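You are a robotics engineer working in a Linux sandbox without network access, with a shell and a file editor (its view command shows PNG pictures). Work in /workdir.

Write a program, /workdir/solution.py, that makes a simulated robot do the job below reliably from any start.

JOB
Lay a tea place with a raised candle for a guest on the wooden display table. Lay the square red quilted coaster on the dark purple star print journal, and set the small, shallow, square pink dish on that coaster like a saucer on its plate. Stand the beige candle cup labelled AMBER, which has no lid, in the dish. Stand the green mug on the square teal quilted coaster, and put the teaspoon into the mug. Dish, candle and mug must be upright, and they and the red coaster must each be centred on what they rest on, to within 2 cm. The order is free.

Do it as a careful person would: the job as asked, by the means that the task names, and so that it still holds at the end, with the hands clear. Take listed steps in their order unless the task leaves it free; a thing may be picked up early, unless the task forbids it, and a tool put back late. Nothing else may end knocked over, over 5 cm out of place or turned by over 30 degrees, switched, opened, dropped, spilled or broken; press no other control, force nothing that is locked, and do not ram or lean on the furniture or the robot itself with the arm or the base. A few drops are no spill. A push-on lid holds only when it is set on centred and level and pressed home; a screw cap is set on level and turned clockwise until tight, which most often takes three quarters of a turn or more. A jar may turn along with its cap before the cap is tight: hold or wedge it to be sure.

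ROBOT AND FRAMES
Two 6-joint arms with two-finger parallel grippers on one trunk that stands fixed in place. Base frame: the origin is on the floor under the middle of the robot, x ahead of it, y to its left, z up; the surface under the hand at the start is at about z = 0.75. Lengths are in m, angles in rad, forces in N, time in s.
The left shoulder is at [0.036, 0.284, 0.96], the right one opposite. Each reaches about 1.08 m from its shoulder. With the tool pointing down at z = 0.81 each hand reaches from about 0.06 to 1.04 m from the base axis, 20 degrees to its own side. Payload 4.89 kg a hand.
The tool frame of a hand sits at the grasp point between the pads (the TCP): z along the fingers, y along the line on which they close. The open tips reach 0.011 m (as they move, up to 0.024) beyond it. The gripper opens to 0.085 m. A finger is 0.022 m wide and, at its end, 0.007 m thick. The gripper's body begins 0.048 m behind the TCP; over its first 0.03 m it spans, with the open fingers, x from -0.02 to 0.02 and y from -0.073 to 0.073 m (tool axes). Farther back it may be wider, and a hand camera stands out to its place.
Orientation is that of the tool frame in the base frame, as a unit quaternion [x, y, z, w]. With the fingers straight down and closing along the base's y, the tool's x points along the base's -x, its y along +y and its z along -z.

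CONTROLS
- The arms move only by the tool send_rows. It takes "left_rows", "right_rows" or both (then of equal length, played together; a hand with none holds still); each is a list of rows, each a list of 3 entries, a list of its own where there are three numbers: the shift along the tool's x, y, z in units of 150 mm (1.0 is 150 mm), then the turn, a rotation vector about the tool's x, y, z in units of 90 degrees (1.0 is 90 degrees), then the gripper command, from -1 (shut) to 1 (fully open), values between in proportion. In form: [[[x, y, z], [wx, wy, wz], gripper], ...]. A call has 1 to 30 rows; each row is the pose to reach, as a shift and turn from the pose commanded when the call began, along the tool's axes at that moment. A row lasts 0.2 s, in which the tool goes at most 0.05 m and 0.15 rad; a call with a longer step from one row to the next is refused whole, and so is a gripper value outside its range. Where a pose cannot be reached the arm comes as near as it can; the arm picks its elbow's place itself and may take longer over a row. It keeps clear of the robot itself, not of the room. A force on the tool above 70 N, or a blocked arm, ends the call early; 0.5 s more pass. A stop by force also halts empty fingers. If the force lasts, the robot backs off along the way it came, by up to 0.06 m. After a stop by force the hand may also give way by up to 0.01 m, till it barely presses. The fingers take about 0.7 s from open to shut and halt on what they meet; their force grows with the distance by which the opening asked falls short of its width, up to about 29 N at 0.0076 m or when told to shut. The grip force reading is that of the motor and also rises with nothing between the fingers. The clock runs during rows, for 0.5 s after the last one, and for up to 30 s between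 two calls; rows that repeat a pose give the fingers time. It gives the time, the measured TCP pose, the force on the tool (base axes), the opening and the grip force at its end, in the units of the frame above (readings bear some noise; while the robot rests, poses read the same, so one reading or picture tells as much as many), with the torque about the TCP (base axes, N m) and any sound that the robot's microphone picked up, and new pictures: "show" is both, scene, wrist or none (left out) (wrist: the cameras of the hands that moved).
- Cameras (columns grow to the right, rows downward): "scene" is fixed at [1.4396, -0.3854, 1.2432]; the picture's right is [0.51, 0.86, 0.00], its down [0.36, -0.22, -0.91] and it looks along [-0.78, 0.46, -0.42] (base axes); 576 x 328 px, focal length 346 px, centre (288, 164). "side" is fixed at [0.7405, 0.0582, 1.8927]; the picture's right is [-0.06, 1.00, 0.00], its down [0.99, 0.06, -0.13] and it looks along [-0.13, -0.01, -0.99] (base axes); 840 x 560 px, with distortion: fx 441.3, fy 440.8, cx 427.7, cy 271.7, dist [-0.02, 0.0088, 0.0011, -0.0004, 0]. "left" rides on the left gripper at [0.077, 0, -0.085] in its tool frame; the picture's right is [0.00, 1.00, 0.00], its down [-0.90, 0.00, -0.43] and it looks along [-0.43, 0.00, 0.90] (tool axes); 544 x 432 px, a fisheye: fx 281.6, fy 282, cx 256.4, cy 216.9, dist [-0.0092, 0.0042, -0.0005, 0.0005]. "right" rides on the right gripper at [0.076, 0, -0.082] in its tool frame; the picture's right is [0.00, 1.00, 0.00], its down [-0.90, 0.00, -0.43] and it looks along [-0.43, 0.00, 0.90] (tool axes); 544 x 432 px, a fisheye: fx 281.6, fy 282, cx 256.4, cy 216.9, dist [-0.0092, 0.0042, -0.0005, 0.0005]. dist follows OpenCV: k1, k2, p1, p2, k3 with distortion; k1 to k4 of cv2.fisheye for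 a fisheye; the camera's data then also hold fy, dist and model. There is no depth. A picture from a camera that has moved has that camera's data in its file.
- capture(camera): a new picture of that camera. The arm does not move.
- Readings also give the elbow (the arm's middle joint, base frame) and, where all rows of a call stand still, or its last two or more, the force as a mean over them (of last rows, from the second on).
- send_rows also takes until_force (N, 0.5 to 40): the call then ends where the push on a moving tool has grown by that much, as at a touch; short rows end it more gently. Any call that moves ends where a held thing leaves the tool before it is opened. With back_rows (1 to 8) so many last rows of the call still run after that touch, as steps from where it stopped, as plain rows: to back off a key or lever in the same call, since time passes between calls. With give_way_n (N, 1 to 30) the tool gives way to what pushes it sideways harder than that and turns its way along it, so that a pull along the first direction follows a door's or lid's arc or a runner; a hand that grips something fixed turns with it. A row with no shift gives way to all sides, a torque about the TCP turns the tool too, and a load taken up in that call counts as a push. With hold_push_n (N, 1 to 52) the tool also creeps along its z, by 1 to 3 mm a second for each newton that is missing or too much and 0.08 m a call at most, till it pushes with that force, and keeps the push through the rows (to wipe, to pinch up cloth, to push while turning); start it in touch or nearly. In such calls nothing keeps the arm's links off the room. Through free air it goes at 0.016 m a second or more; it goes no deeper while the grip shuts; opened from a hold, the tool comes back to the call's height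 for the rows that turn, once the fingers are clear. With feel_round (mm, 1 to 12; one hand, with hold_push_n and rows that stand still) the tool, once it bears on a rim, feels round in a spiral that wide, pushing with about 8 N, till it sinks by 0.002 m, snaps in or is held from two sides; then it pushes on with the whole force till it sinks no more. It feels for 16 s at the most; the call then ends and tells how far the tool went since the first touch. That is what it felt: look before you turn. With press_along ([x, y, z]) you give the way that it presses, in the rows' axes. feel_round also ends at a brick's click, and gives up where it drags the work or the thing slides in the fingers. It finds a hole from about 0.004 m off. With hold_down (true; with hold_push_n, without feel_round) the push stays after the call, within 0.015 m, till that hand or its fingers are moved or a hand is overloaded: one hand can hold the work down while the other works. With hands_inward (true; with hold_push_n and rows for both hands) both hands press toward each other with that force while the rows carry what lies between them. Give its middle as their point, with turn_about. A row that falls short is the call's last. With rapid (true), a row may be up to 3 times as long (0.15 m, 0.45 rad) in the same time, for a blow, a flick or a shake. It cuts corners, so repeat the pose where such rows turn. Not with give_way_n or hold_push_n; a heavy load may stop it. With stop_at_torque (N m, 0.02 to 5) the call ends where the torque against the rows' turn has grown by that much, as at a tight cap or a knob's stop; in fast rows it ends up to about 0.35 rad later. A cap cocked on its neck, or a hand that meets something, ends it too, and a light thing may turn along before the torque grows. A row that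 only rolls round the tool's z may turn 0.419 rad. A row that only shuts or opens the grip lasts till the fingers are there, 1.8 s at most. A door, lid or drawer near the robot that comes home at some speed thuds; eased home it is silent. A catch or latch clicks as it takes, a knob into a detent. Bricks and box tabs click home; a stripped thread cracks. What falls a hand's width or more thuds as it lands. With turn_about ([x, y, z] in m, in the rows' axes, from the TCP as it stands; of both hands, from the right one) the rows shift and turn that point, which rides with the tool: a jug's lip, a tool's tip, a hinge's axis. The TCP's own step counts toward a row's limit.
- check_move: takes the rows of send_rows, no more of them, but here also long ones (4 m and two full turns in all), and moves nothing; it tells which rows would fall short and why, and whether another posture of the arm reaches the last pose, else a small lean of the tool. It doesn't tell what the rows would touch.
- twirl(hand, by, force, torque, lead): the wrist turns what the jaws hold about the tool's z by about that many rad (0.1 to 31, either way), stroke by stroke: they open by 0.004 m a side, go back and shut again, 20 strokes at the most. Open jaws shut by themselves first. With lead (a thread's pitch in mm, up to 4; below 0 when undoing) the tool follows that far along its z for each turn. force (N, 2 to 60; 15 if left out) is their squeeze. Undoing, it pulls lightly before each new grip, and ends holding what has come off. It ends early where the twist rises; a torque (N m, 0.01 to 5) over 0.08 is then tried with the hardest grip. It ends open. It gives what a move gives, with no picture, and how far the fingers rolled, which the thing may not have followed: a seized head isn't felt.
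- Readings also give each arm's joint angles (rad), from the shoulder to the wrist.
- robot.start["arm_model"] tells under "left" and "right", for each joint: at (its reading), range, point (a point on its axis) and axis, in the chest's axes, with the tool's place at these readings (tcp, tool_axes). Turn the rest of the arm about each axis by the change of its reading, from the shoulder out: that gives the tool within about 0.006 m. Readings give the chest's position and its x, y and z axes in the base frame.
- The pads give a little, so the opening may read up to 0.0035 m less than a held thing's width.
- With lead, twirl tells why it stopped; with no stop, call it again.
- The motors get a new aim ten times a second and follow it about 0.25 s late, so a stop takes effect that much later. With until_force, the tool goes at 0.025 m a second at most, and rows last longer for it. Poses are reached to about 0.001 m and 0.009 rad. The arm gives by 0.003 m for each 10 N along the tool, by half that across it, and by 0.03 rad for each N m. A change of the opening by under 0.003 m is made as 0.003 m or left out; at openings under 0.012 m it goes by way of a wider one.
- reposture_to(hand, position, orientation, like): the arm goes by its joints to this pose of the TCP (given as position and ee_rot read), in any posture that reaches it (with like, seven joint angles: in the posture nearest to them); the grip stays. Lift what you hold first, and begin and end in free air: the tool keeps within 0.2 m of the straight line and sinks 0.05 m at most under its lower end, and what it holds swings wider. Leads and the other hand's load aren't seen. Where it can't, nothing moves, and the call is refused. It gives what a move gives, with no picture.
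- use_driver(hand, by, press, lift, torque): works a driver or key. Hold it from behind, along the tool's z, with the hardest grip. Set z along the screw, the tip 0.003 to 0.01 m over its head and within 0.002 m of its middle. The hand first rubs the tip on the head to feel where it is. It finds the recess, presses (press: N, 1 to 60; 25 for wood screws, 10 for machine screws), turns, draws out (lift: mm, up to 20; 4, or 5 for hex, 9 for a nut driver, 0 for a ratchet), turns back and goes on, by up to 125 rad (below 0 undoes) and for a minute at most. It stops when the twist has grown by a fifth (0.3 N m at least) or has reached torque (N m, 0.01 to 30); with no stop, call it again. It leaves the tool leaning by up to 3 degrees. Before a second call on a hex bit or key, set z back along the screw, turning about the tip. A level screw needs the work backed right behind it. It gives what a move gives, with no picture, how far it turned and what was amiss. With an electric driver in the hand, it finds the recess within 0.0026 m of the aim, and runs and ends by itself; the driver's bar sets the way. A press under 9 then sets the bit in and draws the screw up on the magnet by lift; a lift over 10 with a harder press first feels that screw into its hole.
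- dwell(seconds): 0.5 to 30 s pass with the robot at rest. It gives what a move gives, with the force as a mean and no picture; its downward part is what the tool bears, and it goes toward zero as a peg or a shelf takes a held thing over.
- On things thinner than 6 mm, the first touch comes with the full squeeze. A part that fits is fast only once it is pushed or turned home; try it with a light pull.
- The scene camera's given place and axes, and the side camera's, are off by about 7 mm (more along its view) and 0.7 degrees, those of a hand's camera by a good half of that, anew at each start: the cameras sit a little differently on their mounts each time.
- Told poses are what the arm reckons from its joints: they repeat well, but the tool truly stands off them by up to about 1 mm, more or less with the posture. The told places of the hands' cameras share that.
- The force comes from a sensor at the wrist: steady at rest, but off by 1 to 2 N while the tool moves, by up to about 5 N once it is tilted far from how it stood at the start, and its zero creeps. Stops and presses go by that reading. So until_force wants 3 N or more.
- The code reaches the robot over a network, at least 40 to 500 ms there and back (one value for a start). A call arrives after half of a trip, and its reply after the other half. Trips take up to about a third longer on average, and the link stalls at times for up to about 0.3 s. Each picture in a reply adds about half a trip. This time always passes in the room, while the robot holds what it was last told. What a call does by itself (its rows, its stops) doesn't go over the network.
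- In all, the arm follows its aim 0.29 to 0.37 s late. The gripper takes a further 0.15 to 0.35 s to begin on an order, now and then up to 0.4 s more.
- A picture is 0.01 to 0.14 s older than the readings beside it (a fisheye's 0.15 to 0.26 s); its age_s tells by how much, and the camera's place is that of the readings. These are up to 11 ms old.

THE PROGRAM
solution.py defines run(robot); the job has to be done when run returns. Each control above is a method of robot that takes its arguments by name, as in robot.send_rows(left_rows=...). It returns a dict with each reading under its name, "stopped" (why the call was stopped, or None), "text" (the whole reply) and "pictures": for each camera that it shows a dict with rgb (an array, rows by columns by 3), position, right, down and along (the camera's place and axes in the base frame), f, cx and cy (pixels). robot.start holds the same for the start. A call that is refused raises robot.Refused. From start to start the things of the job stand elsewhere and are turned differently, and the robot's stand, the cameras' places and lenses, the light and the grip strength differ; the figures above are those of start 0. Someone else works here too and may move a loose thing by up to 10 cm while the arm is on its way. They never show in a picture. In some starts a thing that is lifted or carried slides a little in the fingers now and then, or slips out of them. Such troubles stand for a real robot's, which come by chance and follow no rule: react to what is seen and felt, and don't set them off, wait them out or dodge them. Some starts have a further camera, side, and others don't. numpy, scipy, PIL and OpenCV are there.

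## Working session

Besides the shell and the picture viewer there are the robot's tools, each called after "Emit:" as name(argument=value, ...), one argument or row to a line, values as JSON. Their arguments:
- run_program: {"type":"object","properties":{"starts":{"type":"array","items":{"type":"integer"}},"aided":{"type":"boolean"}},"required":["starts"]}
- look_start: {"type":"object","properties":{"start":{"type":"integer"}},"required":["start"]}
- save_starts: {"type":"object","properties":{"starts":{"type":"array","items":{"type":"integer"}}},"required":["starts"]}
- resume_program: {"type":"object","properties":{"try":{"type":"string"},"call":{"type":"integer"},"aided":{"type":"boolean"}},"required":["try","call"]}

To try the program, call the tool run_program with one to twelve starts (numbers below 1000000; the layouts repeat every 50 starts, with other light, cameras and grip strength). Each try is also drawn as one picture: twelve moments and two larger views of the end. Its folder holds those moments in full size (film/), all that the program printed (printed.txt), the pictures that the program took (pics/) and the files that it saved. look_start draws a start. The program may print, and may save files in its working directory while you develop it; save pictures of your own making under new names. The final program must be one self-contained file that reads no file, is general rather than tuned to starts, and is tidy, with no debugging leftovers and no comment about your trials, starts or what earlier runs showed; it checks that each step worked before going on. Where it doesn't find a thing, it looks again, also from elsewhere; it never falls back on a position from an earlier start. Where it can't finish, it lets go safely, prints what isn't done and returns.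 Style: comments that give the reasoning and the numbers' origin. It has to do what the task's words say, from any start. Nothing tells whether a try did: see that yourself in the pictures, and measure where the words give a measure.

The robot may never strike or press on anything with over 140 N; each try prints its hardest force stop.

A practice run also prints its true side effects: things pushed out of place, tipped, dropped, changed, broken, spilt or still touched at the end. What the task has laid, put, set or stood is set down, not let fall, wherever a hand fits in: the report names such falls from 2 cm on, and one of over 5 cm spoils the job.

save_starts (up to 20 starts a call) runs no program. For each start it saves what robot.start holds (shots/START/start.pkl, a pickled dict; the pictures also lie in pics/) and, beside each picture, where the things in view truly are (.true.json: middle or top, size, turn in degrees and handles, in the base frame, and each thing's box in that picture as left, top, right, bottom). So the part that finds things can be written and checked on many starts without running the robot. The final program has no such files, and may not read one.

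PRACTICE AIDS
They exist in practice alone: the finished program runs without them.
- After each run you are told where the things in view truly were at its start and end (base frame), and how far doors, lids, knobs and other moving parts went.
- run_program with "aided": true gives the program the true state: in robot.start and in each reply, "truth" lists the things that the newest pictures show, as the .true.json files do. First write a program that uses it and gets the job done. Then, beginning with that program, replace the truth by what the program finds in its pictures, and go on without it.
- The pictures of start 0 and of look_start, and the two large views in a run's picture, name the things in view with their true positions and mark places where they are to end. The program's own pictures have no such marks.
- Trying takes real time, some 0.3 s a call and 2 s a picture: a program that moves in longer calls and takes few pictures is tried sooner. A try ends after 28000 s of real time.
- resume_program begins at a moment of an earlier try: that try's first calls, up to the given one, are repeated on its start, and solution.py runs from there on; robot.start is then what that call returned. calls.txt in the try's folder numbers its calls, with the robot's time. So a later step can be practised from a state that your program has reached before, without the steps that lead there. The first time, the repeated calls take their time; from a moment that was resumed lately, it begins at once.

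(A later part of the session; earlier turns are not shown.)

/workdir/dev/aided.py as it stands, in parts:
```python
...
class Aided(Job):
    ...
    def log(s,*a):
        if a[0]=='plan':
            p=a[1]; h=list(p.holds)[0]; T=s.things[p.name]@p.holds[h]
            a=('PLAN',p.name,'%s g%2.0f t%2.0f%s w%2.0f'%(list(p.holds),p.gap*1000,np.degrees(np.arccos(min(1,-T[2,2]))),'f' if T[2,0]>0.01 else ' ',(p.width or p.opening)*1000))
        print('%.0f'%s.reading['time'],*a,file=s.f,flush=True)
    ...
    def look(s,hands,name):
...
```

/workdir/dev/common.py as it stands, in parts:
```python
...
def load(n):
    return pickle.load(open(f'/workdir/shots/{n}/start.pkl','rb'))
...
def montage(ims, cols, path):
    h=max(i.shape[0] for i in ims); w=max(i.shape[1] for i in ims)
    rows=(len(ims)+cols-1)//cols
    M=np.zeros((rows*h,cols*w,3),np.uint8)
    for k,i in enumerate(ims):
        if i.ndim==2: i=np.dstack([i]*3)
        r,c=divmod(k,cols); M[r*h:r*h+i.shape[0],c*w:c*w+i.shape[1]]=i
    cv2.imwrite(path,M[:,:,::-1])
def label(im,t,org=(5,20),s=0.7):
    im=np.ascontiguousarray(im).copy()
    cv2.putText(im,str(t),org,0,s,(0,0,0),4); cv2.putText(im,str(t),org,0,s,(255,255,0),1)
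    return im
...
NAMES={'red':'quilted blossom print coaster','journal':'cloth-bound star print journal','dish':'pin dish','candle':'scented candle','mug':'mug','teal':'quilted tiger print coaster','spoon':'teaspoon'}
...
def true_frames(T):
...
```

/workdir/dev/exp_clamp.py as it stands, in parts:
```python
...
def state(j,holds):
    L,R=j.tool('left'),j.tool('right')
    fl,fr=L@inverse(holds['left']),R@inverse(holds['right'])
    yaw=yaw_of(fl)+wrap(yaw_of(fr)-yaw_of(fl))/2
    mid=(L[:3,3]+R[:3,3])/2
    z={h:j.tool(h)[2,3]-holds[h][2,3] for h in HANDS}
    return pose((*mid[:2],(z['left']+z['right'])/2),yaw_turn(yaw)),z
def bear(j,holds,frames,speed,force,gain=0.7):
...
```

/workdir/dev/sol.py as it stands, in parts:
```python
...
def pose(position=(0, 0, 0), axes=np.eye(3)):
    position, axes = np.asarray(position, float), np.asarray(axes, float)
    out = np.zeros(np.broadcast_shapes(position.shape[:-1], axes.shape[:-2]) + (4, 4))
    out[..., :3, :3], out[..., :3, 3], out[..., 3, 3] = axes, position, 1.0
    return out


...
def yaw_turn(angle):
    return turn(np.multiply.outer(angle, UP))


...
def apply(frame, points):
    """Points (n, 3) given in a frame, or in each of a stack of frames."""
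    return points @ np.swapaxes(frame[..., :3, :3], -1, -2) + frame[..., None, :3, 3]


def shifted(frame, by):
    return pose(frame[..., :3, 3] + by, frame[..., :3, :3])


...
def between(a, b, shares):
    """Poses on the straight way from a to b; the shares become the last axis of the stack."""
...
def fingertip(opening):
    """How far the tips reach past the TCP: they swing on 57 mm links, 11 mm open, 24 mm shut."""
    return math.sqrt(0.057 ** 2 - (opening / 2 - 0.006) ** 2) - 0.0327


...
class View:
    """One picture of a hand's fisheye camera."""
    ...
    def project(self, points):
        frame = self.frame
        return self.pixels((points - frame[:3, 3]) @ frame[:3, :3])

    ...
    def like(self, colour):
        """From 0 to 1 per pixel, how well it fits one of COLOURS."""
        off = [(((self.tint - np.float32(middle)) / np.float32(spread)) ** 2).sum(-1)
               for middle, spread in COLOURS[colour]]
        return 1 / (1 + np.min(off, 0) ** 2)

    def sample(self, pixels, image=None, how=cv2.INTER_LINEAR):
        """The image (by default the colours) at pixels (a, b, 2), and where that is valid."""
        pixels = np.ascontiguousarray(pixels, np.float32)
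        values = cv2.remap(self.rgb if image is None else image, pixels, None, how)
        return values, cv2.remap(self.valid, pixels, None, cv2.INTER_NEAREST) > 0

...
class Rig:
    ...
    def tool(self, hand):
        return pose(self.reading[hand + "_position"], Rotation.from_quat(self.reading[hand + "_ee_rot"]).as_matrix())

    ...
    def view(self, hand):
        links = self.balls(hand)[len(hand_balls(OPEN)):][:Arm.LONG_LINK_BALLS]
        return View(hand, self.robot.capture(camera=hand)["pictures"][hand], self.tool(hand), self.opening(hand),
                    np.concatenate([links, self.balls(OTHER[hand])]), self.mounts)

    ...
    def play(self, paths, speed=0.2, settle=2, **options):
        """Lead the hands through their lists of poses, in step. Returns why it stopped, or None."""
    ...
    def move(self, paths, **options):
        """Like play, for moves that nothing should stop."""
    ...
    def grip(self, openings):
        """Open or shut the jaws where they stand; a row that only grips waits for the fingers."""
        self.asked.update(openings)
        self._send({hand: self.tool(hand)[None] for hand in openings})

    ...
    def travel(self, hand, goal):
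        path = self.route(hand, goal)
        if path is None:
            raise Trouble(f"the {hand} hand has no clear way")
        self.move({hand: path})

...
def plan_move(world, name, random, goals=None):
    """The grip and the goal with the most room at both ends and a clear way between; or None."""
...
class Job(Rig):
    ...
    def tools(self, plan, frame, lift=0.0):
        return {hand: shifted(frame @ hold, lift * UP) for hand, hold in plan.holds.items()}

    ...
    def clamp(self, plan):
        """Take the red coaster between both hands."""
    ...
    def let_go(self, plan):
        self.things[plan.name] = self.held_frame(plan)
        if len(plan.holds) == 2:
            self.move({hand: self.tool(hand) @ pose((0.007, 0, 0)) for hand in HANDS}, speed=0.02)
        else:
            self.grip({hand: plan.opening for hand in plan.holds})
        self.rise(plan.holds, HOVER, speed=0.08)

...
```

Emit:
run_program(
  starts=[27],
  aided=true,
)

```text
start 27: the program ran to its end; ended at 45 s after 20 calls; force stops 0; side effects: none; picture: runs/012_start27/film.png
truly, at the start (base frame, m): quilted blossom print coaster middle [0.439, 0.211, 0.752], turned -14.0 degrees; cloth-bound star print journal middle [0.693, 0.175, 0.758], turned -176.0 degrees; pin dish middle [0.997, -0.018, 0.761], turned -150.0 degrees; scented candle middle [1.073, 0.113, 0.794], turned 40.0 degrees; mug middle [0.82, -0.038, 0.797], turned -90.0 degrees; quilted tiger print coaster middle [0.43, 0.021, 0.752], turned -88.0 degrees; teaspoon middle [0.437, -0.231, 0.757], turned -143.0 degrees; ticket roll middle [0.7, -0.1, 0.778], turned -90.0 degrees; thank-you card middle [0.69, -0.25, 0.75], turned -88.0 degrees; thank-you card middle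 [0.69, -0.36, 0.75], turned -92.0 degrees; security tag pin middle [0.815, -0.342, 0.765], turned -90.0 degrees; folded orange grove print pyjama shorts middle [0.516, 0.449, 0.802], turned -92.0 degrees; security tag middle [0.815, -0.35, 0.76], turned -90.0 degrees; folded orange grove print pyjama shorts middle [0.511, 0.446, 0.781], turned -90.0 degrees; ticket printer print key middle [0.966, -0.218, 0.842], slid to -0.0 (shut 0.0, open 0.002); embossing press lever middle [0.956, -0.41, 1.013], turned to -0.0 degrees (shut 0.0, open 58.0)
truly, at the end (base frame, m): quilted blossom print coaster middle [0.492, 0.203, 0.752], turned -29.0 degrees; cloth-bound star print journal middle [0.693, 0.175, 0.758], turned -176.0 degrees; pin dish middle [0.997, -0.018, 0.761], turned -150.0 degrees; scented candle middle [1.073, 0.113, 0.794], turned 40.0 degrees; mug middle [0.82, -0.038, 0.797], turned -90.0 degrees; quilted tiger print coaster middle [0.43, 0.021, 0.752], turned -88.0 degrees; teaspoon middle [0.437, -0.231, 0.757], turned -143.0 degrees; folded orange grove print pyjama shorts middle [0.516, 0.449, 0.802], turned -92.0 degrees; folded orange grove print pyjama shorts middle [0.511, 0.446, 0.781], turned -90.0 degrees; folded orange grove print pyjama shorts middle [0.506, 0.449, 0.76], turned -92.0 degrees; ticket roll middle [0.7, -0.1, 0.778], turned -90.0 degrees; star print scrunchie middle [0.744, 0.548, 0.765], turned -90.0 degrees; thank-you card middle [0.69, -0.25, 0.75], turned -88.0 degrees; quilted tiger print clutch middle [0.841, 0.511, 1.034], turned -93.0 degrees
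truly, parts that move: ticket printer print key slides from 0 (shut) to 2 (open) mm: -0 at the start, -0 to -0 on the way, -0 at the end; embossing press lever turns from 0 (shut) to 58 (open) degrees: -0 at the start, -0 to -0 on the way, -0 at the end
```

```bash
cd /workdir; cut -c1-200 runs/012_start27/log.txt | grep -v -e seen -e lower -e 'hold red'
```

```text
29 DESIGN 0.06 0.06 from [0.439 0.211 0.75 ] -14.0 to [0.693 0.175 0.766] -86.0
29 clamped off [-0.5  0.3  0.2] z [0.75, 0.756] d 161.5 dz 0.0 dyaw -0.0 F [10.3  0.6 -2.1] [ 9.7 -0.4 -0.8] lean [ 0.3 -0. ] [0.5 0.1]
32 lifted off [0.1 0.2 0.7] z [0.775, 0.781] d 161.8 dz 0.5 dyaw -0.0 F [9.7 1.4 0.6] [9.1 1.  1. ] lean [0.6 0. ] [0.5 0.1]
39 leg0 off [-74.4   9.9 -24.7] z [0.75, 0.755] d 124.0 dz 0.8 dyaw 0.1 F [ 2.  -0.2  0.3] [ 0.3 -0.  -0.2] lean [0.3 0. ] [ 0.3 -0.1]
39 LOST off [-74.4   9.9 -24.7] z [0.75, 0.755] d 124.0 dz 0.8 dyaw 0.1 F [ 2.  -0.2  0.3] [ 0.3 -0.  -0.2] lean [0.3 0. ] [ 0.3 -0.1]
```

```bash
cd /workdir; ls runs/012_start27/film runs/012_start27/pics; python3 - <<'EOF'
import cv2,glob,numpy as np
fs=sorted(glob.glob('/workdir/runs/012_start27/film/*.png'))
ims=[cv2.imread(f) for f in fs[6:10]]
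print(ims[0].shape)
cv2.imwrite('/workdir/view/a.png',np.vstack([np.hstack(ims[:2]),np.hstack(ims[2:])]))
EOF
```

```text
runs/012_start27/film:
00_0s.png
01_7s.png
02_7s.png
03_18s.png
04_23s.png
05_23s.png
06_29s.png
07_29s.png
08_36s.png
09_42s.png
10_42s.png
11_45s.png

runs/012_start27/pics:
000_left.json
000_left.png
000_right.json
000_right.png
000_scene.json
000_scene.png
000_side.json
000_side.png
002_left.json
002_left.png
003_right.json
003_right.png
016_left.json
016_left.png
018_left.json
018_left.png
022_left.json
022_left.png
023_left.json
023_left.png
(400, 640, 3)
```

View /workdir/view/a.png

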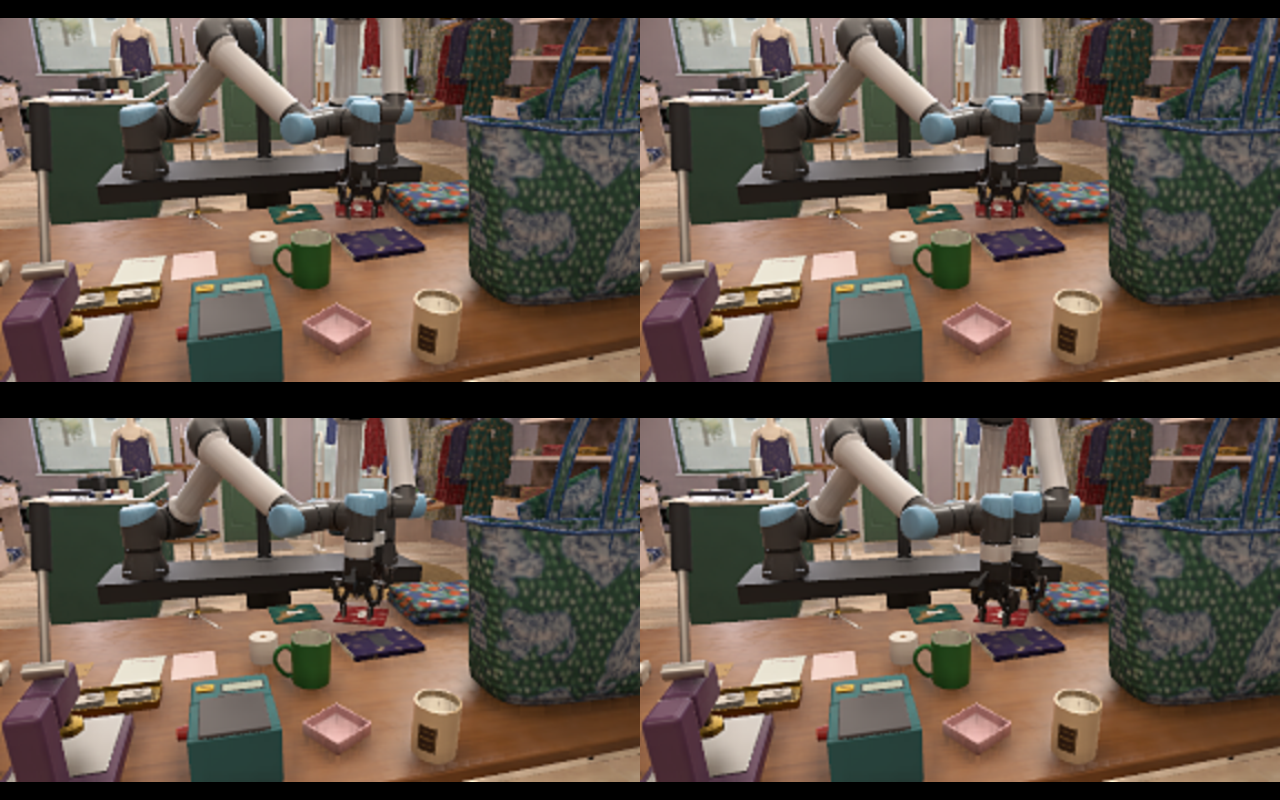

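```bash
cd /workdir/dev; cat >> exp_clamp.py <<'EOF'

def run(robot,tests=((0.06,0.06,10,0.02),(0.06,0.06,20,0.05),(0.04,0.0,10,0.05),(0.0,0.0,10,0.05),(0.03,0.03,10,0.05),(0.06,0.06,10,0.05),(0.04,0.0,20,0.05),(0.04,0.0,16,0.03)),legs=4):
    j=Aided(robot)
    T=true_frames(j.T); j.things.update(T)
    j.move(PARK); home=j.things['red']; away=pose(home[:3,3]+(0.09,-0.013,0),yaw_turn(-0.45)@home[:3,:3])
    base=plan_move(j.world,'red',j.random); first=True
    for oL,oR,force,speed in tests:
        try:
            j.look(['left'],'red')
            holds={}
            for h,o in zip(HANDS,(oL,oR)):
                hd=base.holds[h].copy(); hd[2,3]=fingertip(o)+0.001; holds[h]=hd
            plan=base._replace(holds=holds)
            j.grip(dict(left=oL,right=oR))
            frame=j.things['red']
            if first:
                for h,t in j.tools(plan,frame,HOVER).items(): j.travel(h,t)
            else: j.move(j.tools(plan,frame,HOVER))
            first=False
            plan=j.clamp(plan); z0=j.things['red'][2,3]
            for h in HANDS: holds[h][2,3]=plan.holds[h][2,3]
            j.play({hand: j.tool(hand) for hand in HANDS}, settle=6, hold_push_n=force,hands_inward=True)
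            j.log('DESIGN',oL,oR,force,speed)
            def rep(tag):
                j.view('left'); f=true_frames(j.T)['red']; t=j.T[NAMES['red']]
                r=j.reading; loc=lambda h,v:(j.tool(h)[:3,:3].T@np.array(v)).round(2)
                L,R=j.tool('left'),j.tool('right'); now,z=state(j,holds)
                j.log(tag,'off',((f-now)[:3,3]*1000).round(1),'z',t['foot_top_z'],'d',round(np.linalg.norm((L-R)[:2,3])*1000,1),'dz',round((z['left']-z['right'])*1000,1),
                      'F',loc('left',r['left_force']).round(1),loc('right',r['right_force']).round(1))
            bear(j,holds,shifted(j.things['red'],0.01*UP),0.03,force)
            ok=True
            for k in range(legs):
                fr=between(state(j,holds)[0],away if k%2==0 else home,np.linspace(0,1,9)); fr[:,2,3]=z0+0.01
                st=bear(j,holds,fr[1:],speed,force)
                if st: j.log('stopped',st)
                ok=abs(np.linalg.norm((j.tool('left')-j.tool('right'))[:2,3])-0.162)<0.004
                if not ok: rep('LOST leg%d'%k); break
            if ok:
                rep('HELD'); f=state(j,holds)[0]; f[2,3]=z0; bear(j,holds,f,0.015,force)
            j.let_go(plan)
        except Trouble as e:
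            j.log('TROUBLE',e); break
EOF
```

```text
(no output)
```

Emit:
run_program(
  starts=[27],
  aided=true,
)

```text
start 27: the program ran to its end; ended at 280 s after 121 calls; force stops 0; side effects: pot panel was dropped, not set down; quilted blossom print coaster was let fall 12 cm into its place; picture: runs/013_start27/film.png
truly, at the start (base frame, m): quilted blossom print coaster middle [0.439, 0.211, 0.752], turned -14.0 degrees; cloth-bound star print journal middle [0.693, 0.175, 0.758], turned -176.0 degrees; pin dish middle [0.997, -0.018, 0.761], turned -150.0 degrees; scented candle middle [1.073, 0.113, 0.794], turned 40.0 degrees; mug middle [0.82, -0.038, 0.797], turned -90.0 degrees; quilted tiger print coaster middle [0.43, 0.021, 0.752], turned -88.0 degrees; teaspoon middle [0.437, -0.231, 0.757], turned -143.0 degrees; ticket roll middle [0.7, -0.1, 0.778], turned -90.0 degrees; thank-you card middle [0.69, -0.25, 0.75], turned -88.0 degrees; thank-you card middle [0.69, -0.36, 0.75], turned -92.0 degrees; security tag pin middle [0.815, -0.342, 0.765], turned -90.0 degrees; folded orange grove print pyjama shorts middle [0.516, 0.449, 0.802], turned -92.0 degrees; security tag middle [0.815, -0.35, 0.76], turned -90.0 degrees; folded orange grove print pyjama shorts middle [0.511, 0.446, 0.781], turned -90.0 degrees; ticket printer print key middle [0.966, -0.218, 0.842], slid to -0.0 (shut 0.0, open 0.002); embossing press lever middle [0.956, -0.41, 1.013], turned to -0.0 degrees (shut 0.0, open 58.0)
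truly, at the end (base frame, m): quilted blossom print coaster middle [0.44, 0.212, 0.752], turned -13.0 degrees; cloth-bound star print journal middle [0.695, 0.175, 0.758], turned -176.0 degrees; pin dish middle [0.997, -0.018, 0.761], turned -150.0 degrees; scented candle middle [1.073, 0.113, 0.794], turned 40.0 degrees; mug middle [0.82, -0.038, 0.797], turned -90.0 degrees; quilted tiger print coaster middle [0.43, 0.021, 0.752], turned -88.0 degrees; teaspoon middle [0.437, -0.231, 0.757], turned -143.0 degrees; folded orange grove print pyjama shorts middle [0.516, 0.449, 0.802], turned -92.0 degrees; folded orange grove print pyjama shorts middle [0.511, 0.446, 0.781], turned -90.0 degrees; folded orange grove print pyjama shorts middle [0.506, 0.449, 0.76], turned -92.0 degrees; ticket roll middle [0.7, -0.1, 0.778], turned -90.0 degrees; star print scrunchie middle [0.744, 0.548, 0.765], turned -90.0 degrees
truly, parts that move: ticket printer print key slides from 0 (shut) to 2 (open) mm: -0 at the start, -0 to -0 on the way, -0 at the end; embossing press lever turns from 0 (shut) to 58 (open) degrees: -0 at the start, -0 to -0 on the way, -0 at the end
```

```bash
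cd /workdir; cut -c1-200 runs/013_start27/log.txt | grep -v -e seen -e lower -e 'hold red'
```

```text
31 DESIGN 0.06 0.06 10 0.02
56 HELD off [ 0.7 -0.  -0.9] z [0.759, 0.768] d 161.7 dz -0.6 F [ 9.6  0.9 -0. ] [10.2 -0.4  0.5]
81 DESIGN 0.06 0.06 20 0.05
96 HELD off [ 0.6 -0.2 -0.6] z [0.759, 0.768] d 161.4 dz -1.7 F [16.3  2.2  0.8] [15.6  2.4  0.5]
122 DESIGN 0.04 0.0 10 0.05
130 LOST leg1 off [45.2 -6.2 -9.7] z [0.75, 0.755] d 104.2 dz 0.6 F [ 9.7  1.7 -0.6] [9.2 2.3 0.2]
154 DESIGN 0.0 0.0 10 0.05
162 LOST leg1 off [ 33.7  -5.4 -10.3] z [0.75, 0.755] d 136.6 dz 0.8 F [ 1.4  0.1 -0.5] [ 0.1 -0.2 -0.6]
185 DESIGN 0.03 0.03 10 0.05
193 LOST leg1 off [ 37.9  -6.6 -10.5] z [0.75, 0.755] d 128.8 dz 0.6 F [ 1.3  0.8 -0.4] [-0.4  0.1 -0.7]
217 DESIGN 0.06 0.06 10 0.05
224 LOST leg1 off [ 41.5  -6.  -10.4] z [0.75, 0.755] d 130.2 dz 0.6 F [1.1 0.3 0.5] [ 0.1 -0.   0.1]
248 DESIGN 0.04 0.0 20 0.05
263 HELD off [-0.3 -0.1 -0.5] z [0.76, 0.766] d 161.1 dz -0.3 F [15.8  0.8  0.3] [14.4  0.1  0.1]
280 TROUBLE the fingers did not come down on the table beside the coaster
```

```bash
cd /workdir; cut -c1-200 runs/013_start27/log.txt | grep -e seen -e lower | sed 's/stopped in row.*commanded p/touch/' ; tail -12 runs/013_start27/calls.txt; ls runs/013_start27/film runs/013_start27/pics | tr '\n' ' '
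```

```text
4   seen red off [0. 0. 0.] tilt 0
23 lower touch -0.2
64   seen red off [0.2 1.3 0.2] tilt 0
72 lower touch -0.3
104   seen red off [-0.3  1.5  1.1] tilt 0
113 lower touch -0.1
135   seen red off [ 18.1   8.6 -12.7] tilt 0
145 lower touch -0.2
167   seen red off [ 21.4  -2.5 -11.6] tilt 0
177 lower touch -0.1
198   seen red off [ 22.1  -1.6 -11.8] tilt 0
208 lower stopped in row 9 (right hand): the force on the tool changed by as much as was asked; the commanded  -0.2
230   seen red off [ 26.1  -2.3 -11.7] tilt 0
240 lower touch 0.0
271   seen red off [-1.   0.2 71.2] tilt 1
280 lower None -3.9
110 256.1 s send_rows
111 259.8 s send_rows
112 263.2 s send_rows
113 263.7 s capture
114 265.9 s send_rows
115 267.8 s send_rows
116 270.6 s send_rows
117 271.0 s capture
118 272.5 s send_rows
119 274.4 s send_rows
120 276.8 s send_rows
121 280.0 s send_rows
runs/013_start27/film: 00_0s.png 01_23s.png 02_45s.png 03_64s.png 04_81s.png 05_99s.png 06_119s.png 07_145s.png 08_171s.png 09_205s.png 10_243s.png 11_280s.png  runs/013_start27/pics: 000_left.json 000_left.png 000_right.json 000_right.png 000_scene.json 000_scene.png 000_side.json 000_side.png 002_left.json 002_left.png 025_left.json 025_left.png 030_left.json 030_left.png 049_left.json 049_left.png 054_left.json 054_left.png 070_left.json 070_left.png 074_left.json 074_left.png 088_left.json 088_left.png 092_left.json 092_left.png 107_left.json 107_left.png 110_left.json 110_left.png 124_left.json 124_left.png 128_left.json 128_left.png 144_left.json 144_left.png 149_left.json 149_left.png 
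```

View /workdir/runs/013_start27/film.png

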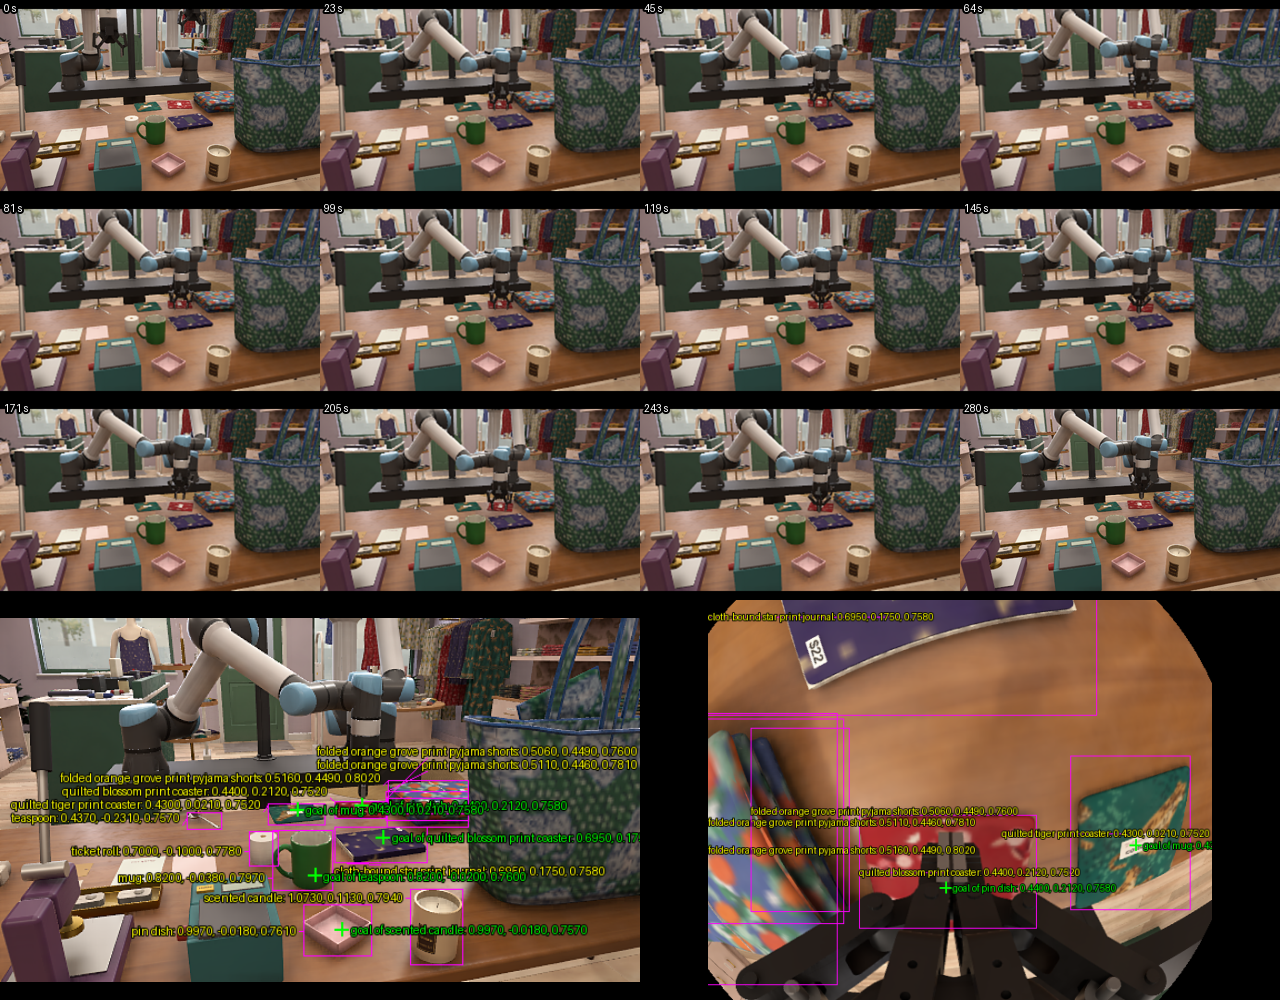

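```bash
cd /workdir/dev; python3 - <<'EOF'
import pickle,glob
from common import *
ims=[]
for run in ('010_start21','010_start36','010_start3'):
    R=pickle.load(open(f'../runs/{run}/rec.pkl','rb')); got={}
    for r in R['rec']:
        if r['tag'].startswith('held'): got.setdefault(r['tag'],r)
    for t in ('held red','held mug','held dish','held candle','held spoon'):
        if t in got and not (t=='held red' and run!='010_start21'):
            ims.append(label(cv2.resize(got[t]['args'][1]['rgb'],None,fx=.7,fy=.7,interpolation=cv2.INTER_AREA),run[4:]+' '+t,s=.5))
print(len(ims)); montage(ims[:12],4,'../view/a.png')
EOF
```

```text
11
```

View /workdir/view/a.png

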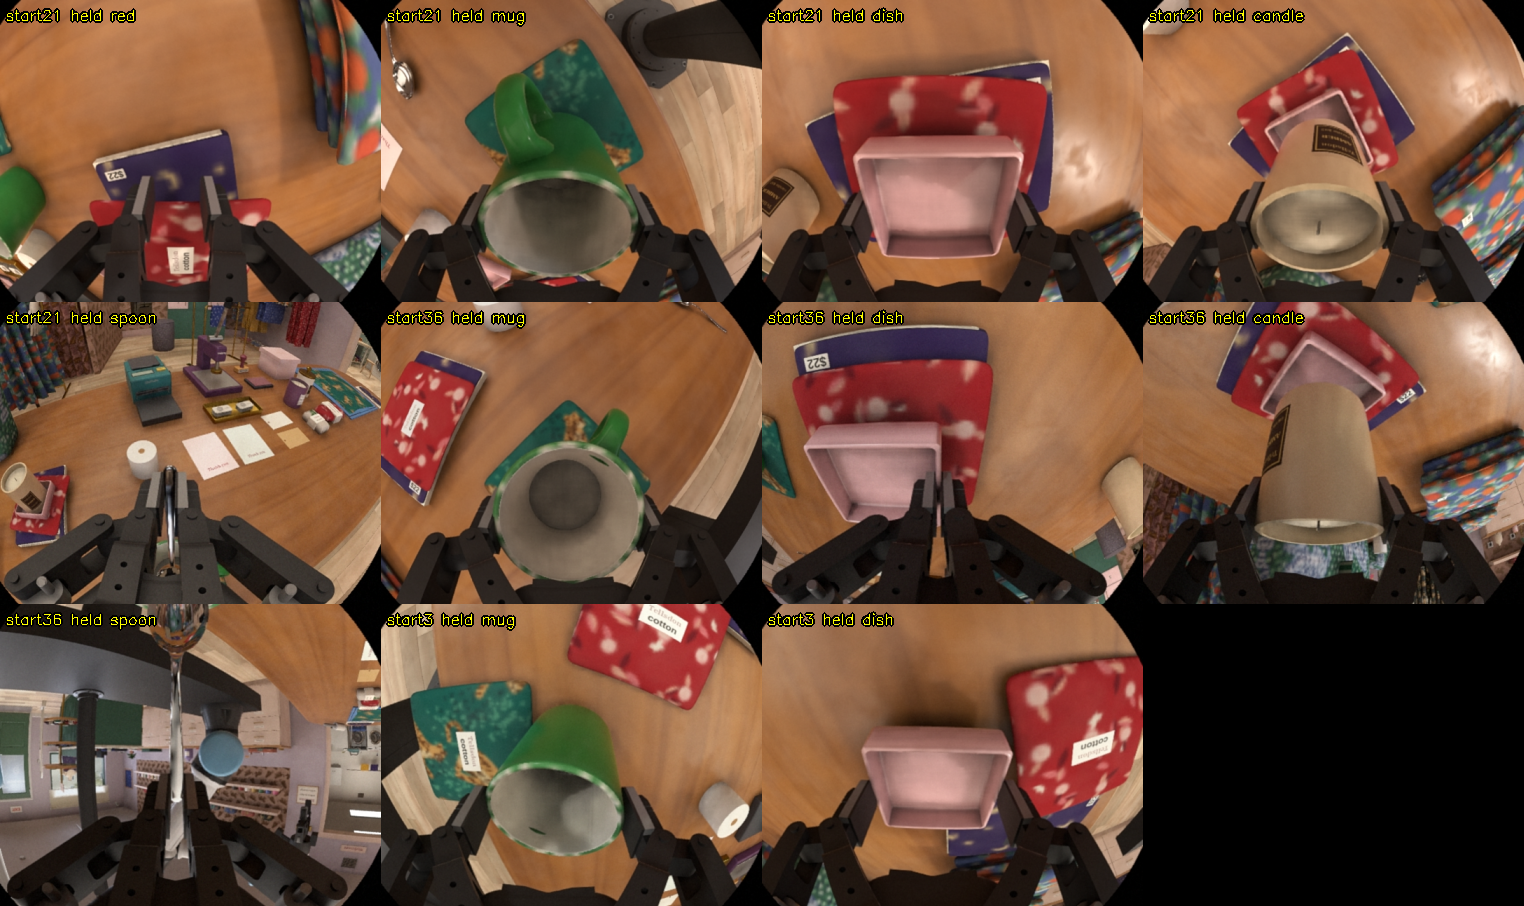

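```bash
cd /workdir/dev; cat > recs.py <<'EOF'
import pickle,glob,os,sys
from common import *
import sol
from sol import *
def runs(pat='01[0-9]_*'):
    return sorted(os.path.dirname(f).split('/')[-1] for p in pat.split() for f in glob.glob(f'/workdir/runs/{p}/rec.pkl'))
def load_rec(run):
    R=pickle.load(open(f'/workdir/runs/{run}/rec.pkl','rb'))
    for r in R['rec']:
        r['view']=View(*r['args'],R['mounts']); r['true']=true_frames(r['truth'])
    return R
EOF
python3 - <<'EOF'
from recs import *
import collections
S=collections.defaultdict(list)
for run in runs('008* 010*'):
    R=load_rec(run); W=collections.defaultdict(list)
    for r in R['rec']:
        v=r['view']; log=np.log(v.rgb+8); t=np.stack([log[...,0]-log[...,1],log[...,2]-log[...,1],log.mean(-1)],-1)
        W[v.hand].append((t-v.tint)[0,0])
    print(run,{h:(np.median(w,0).round(2).tolist(),np.std(w,0).round(2).tolist()) for h,w in W.items()})
print(R['rec'][-1]['truth']['teaspoon'],R['rec'][-1]['truth']['mug'])
EOF
```

```text
008_start1 {'left': ([0.3700000047683716, -0.41999998688697815, 4.639999866485596], [0.019999999552965164, 0.029999999329447746, 0.05000000074505806]), 'right': ([0.4000000059604645, -0.41999998688697815, 4.670000076293945], [0.019999999552965164, 0.03999999910593033, 0.07000000029802322])}
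008_start3 {'left': ([0.36000001430511475, -0.41999998688697815, 4.730000019073486], [0.009999999776482582, 0.019999999552965164, 0.07999999821186066]), 'right': ([0.3799999952316284, -0.4399999976158142, 4.71999979019165], [0.019999999552965164, 0.05000000074505806, 0.05999999865889549])}
010_start0 {'left': ([0.3400000035762787, -0.38999998569488525, 4.789999961853027], [0.019999999552965164, 0.029999999329447746, 0.09000000357627869]), 'right': ([0.3799999952316284, -0.4099999964237213, 4.699999809265137], [0.019999999552965164, 0.05000000074505806, 0.07000000029802322])}
010_start12 {'left': ([0.38999998569488525, -0.4099999964237213, 4.78000020980835], [0.009999999776482582, 0.029999999329447746, 0.05000000074505806]), 'right': ([0.38999998569488525, -0.44999998807907104, 4.800000190734863], [0.019999999552965164, 0.05000000074505806, 0.05999999865889549])}
010_start21 {'left': ([0.4099999964237213, -0.4399999976158142, 4.75], [0.019999999552965164, 0.03999999910593033, 0.07000000029802322]), 'right': ([0.4000000059604645, -0.44999998807907104, 4.650000095367432], [0.019999999552965164, 0.05000000074505806, 0.05999999865889549])}
010_start27 {'left': ([0.4000000059604645, -0.41999998688697815, 4.710000038146973], [0.019999999552965164, 0.029999999329447746, 0.09000000357627869]), 'right': ([0.38999998569488525, -0.41999998688697815, 4.619999885559082], [0.019999999552965164, 0.03999999910593033, 0.07000000029802322])}
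010_start3 {'left': ([0.36000001430511475, -0.41999998688697815, 4.760000228881836], [0.019999999552965164, 0.029999999329447746, 0.07999999821186066]), 'right': ([0.3799999952316284, -0.4399999976158142, 4.71999979019165], [0.019999999552965164, 0.05000000074505806, 0.07999999821186066])}
010_start36 {'left': ([0.3700000047683716, -0.4000000059604645, 4.71999979019165], [0.019999999552965164, 0.029999999329447746, 0.09000000357627869]), 'right': ([0.41999998688697815, -0.4399999976158142, 4.699999809265137], [0.019999999552965164, 0.03999999910593033, 0.05999999865889549])}
{'name': 'teaspoon', 'centre': [0.359, 0.097, 0.822], 'size': [0.14, 0.029, 0.014], 'yaw': 44.0, 'tilt': 61, 'foot_top_z': [0.757, 0.887], 'handles': [[0.352, 0.09, 0.839]]} {'name': 'mug', 'centre': [0.374, 0.09, 0.802], 'size': [0.116, 0.078, 0.095], 'yaw': -75.0, 'tilt': 0, 'foot_top_z': [0.755, 0.85], 'handles': [[0.388, 0.038, 0.81]]}
```

```bash
cd /workdir/dev; python3 - <<'EOF'
from recs import *
ims=[]
for run in ('010_start21','010_start36','010_start0','008_start1'):
    R=load_rec(run)
    r=[r for r in R['rec'] if r['tag']=='look spoon'][0]; f=r['true']['spoon']
    vs=[r['view']]+sorted([q['view'] for q in R['rec'][:20]],key=lambda v:np.linalg.norm(v.frame[:3,3]-f[:3,3]))[:1]
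    for v in vs:
        a,b=np.meshgrid(np.arange(-.09,.09,.0005),np.arange(-.03,.03,.0005))
        P=apply(f,np.stack([a,b,0*a+.007],-1).reshape(-1,3)).reshape(a.shape+(3,))
        im,ok=v.sample(v.project(P)); w,_=v.sample(v.project(P),v.like('wood')); g,_=v.sample(v.project(P),v.like('grey'))
        im=np.uint8(im); 
        for x in range(0,360,20): im[[40,60,80],x]=(0,255,255)
        ims+=[im,np.uint8(255*(1-w)*ok),np.uint8(255*g*ok)]
montage(ims,3,'../view/a.png')
EOF
```

```text
(no output)
```

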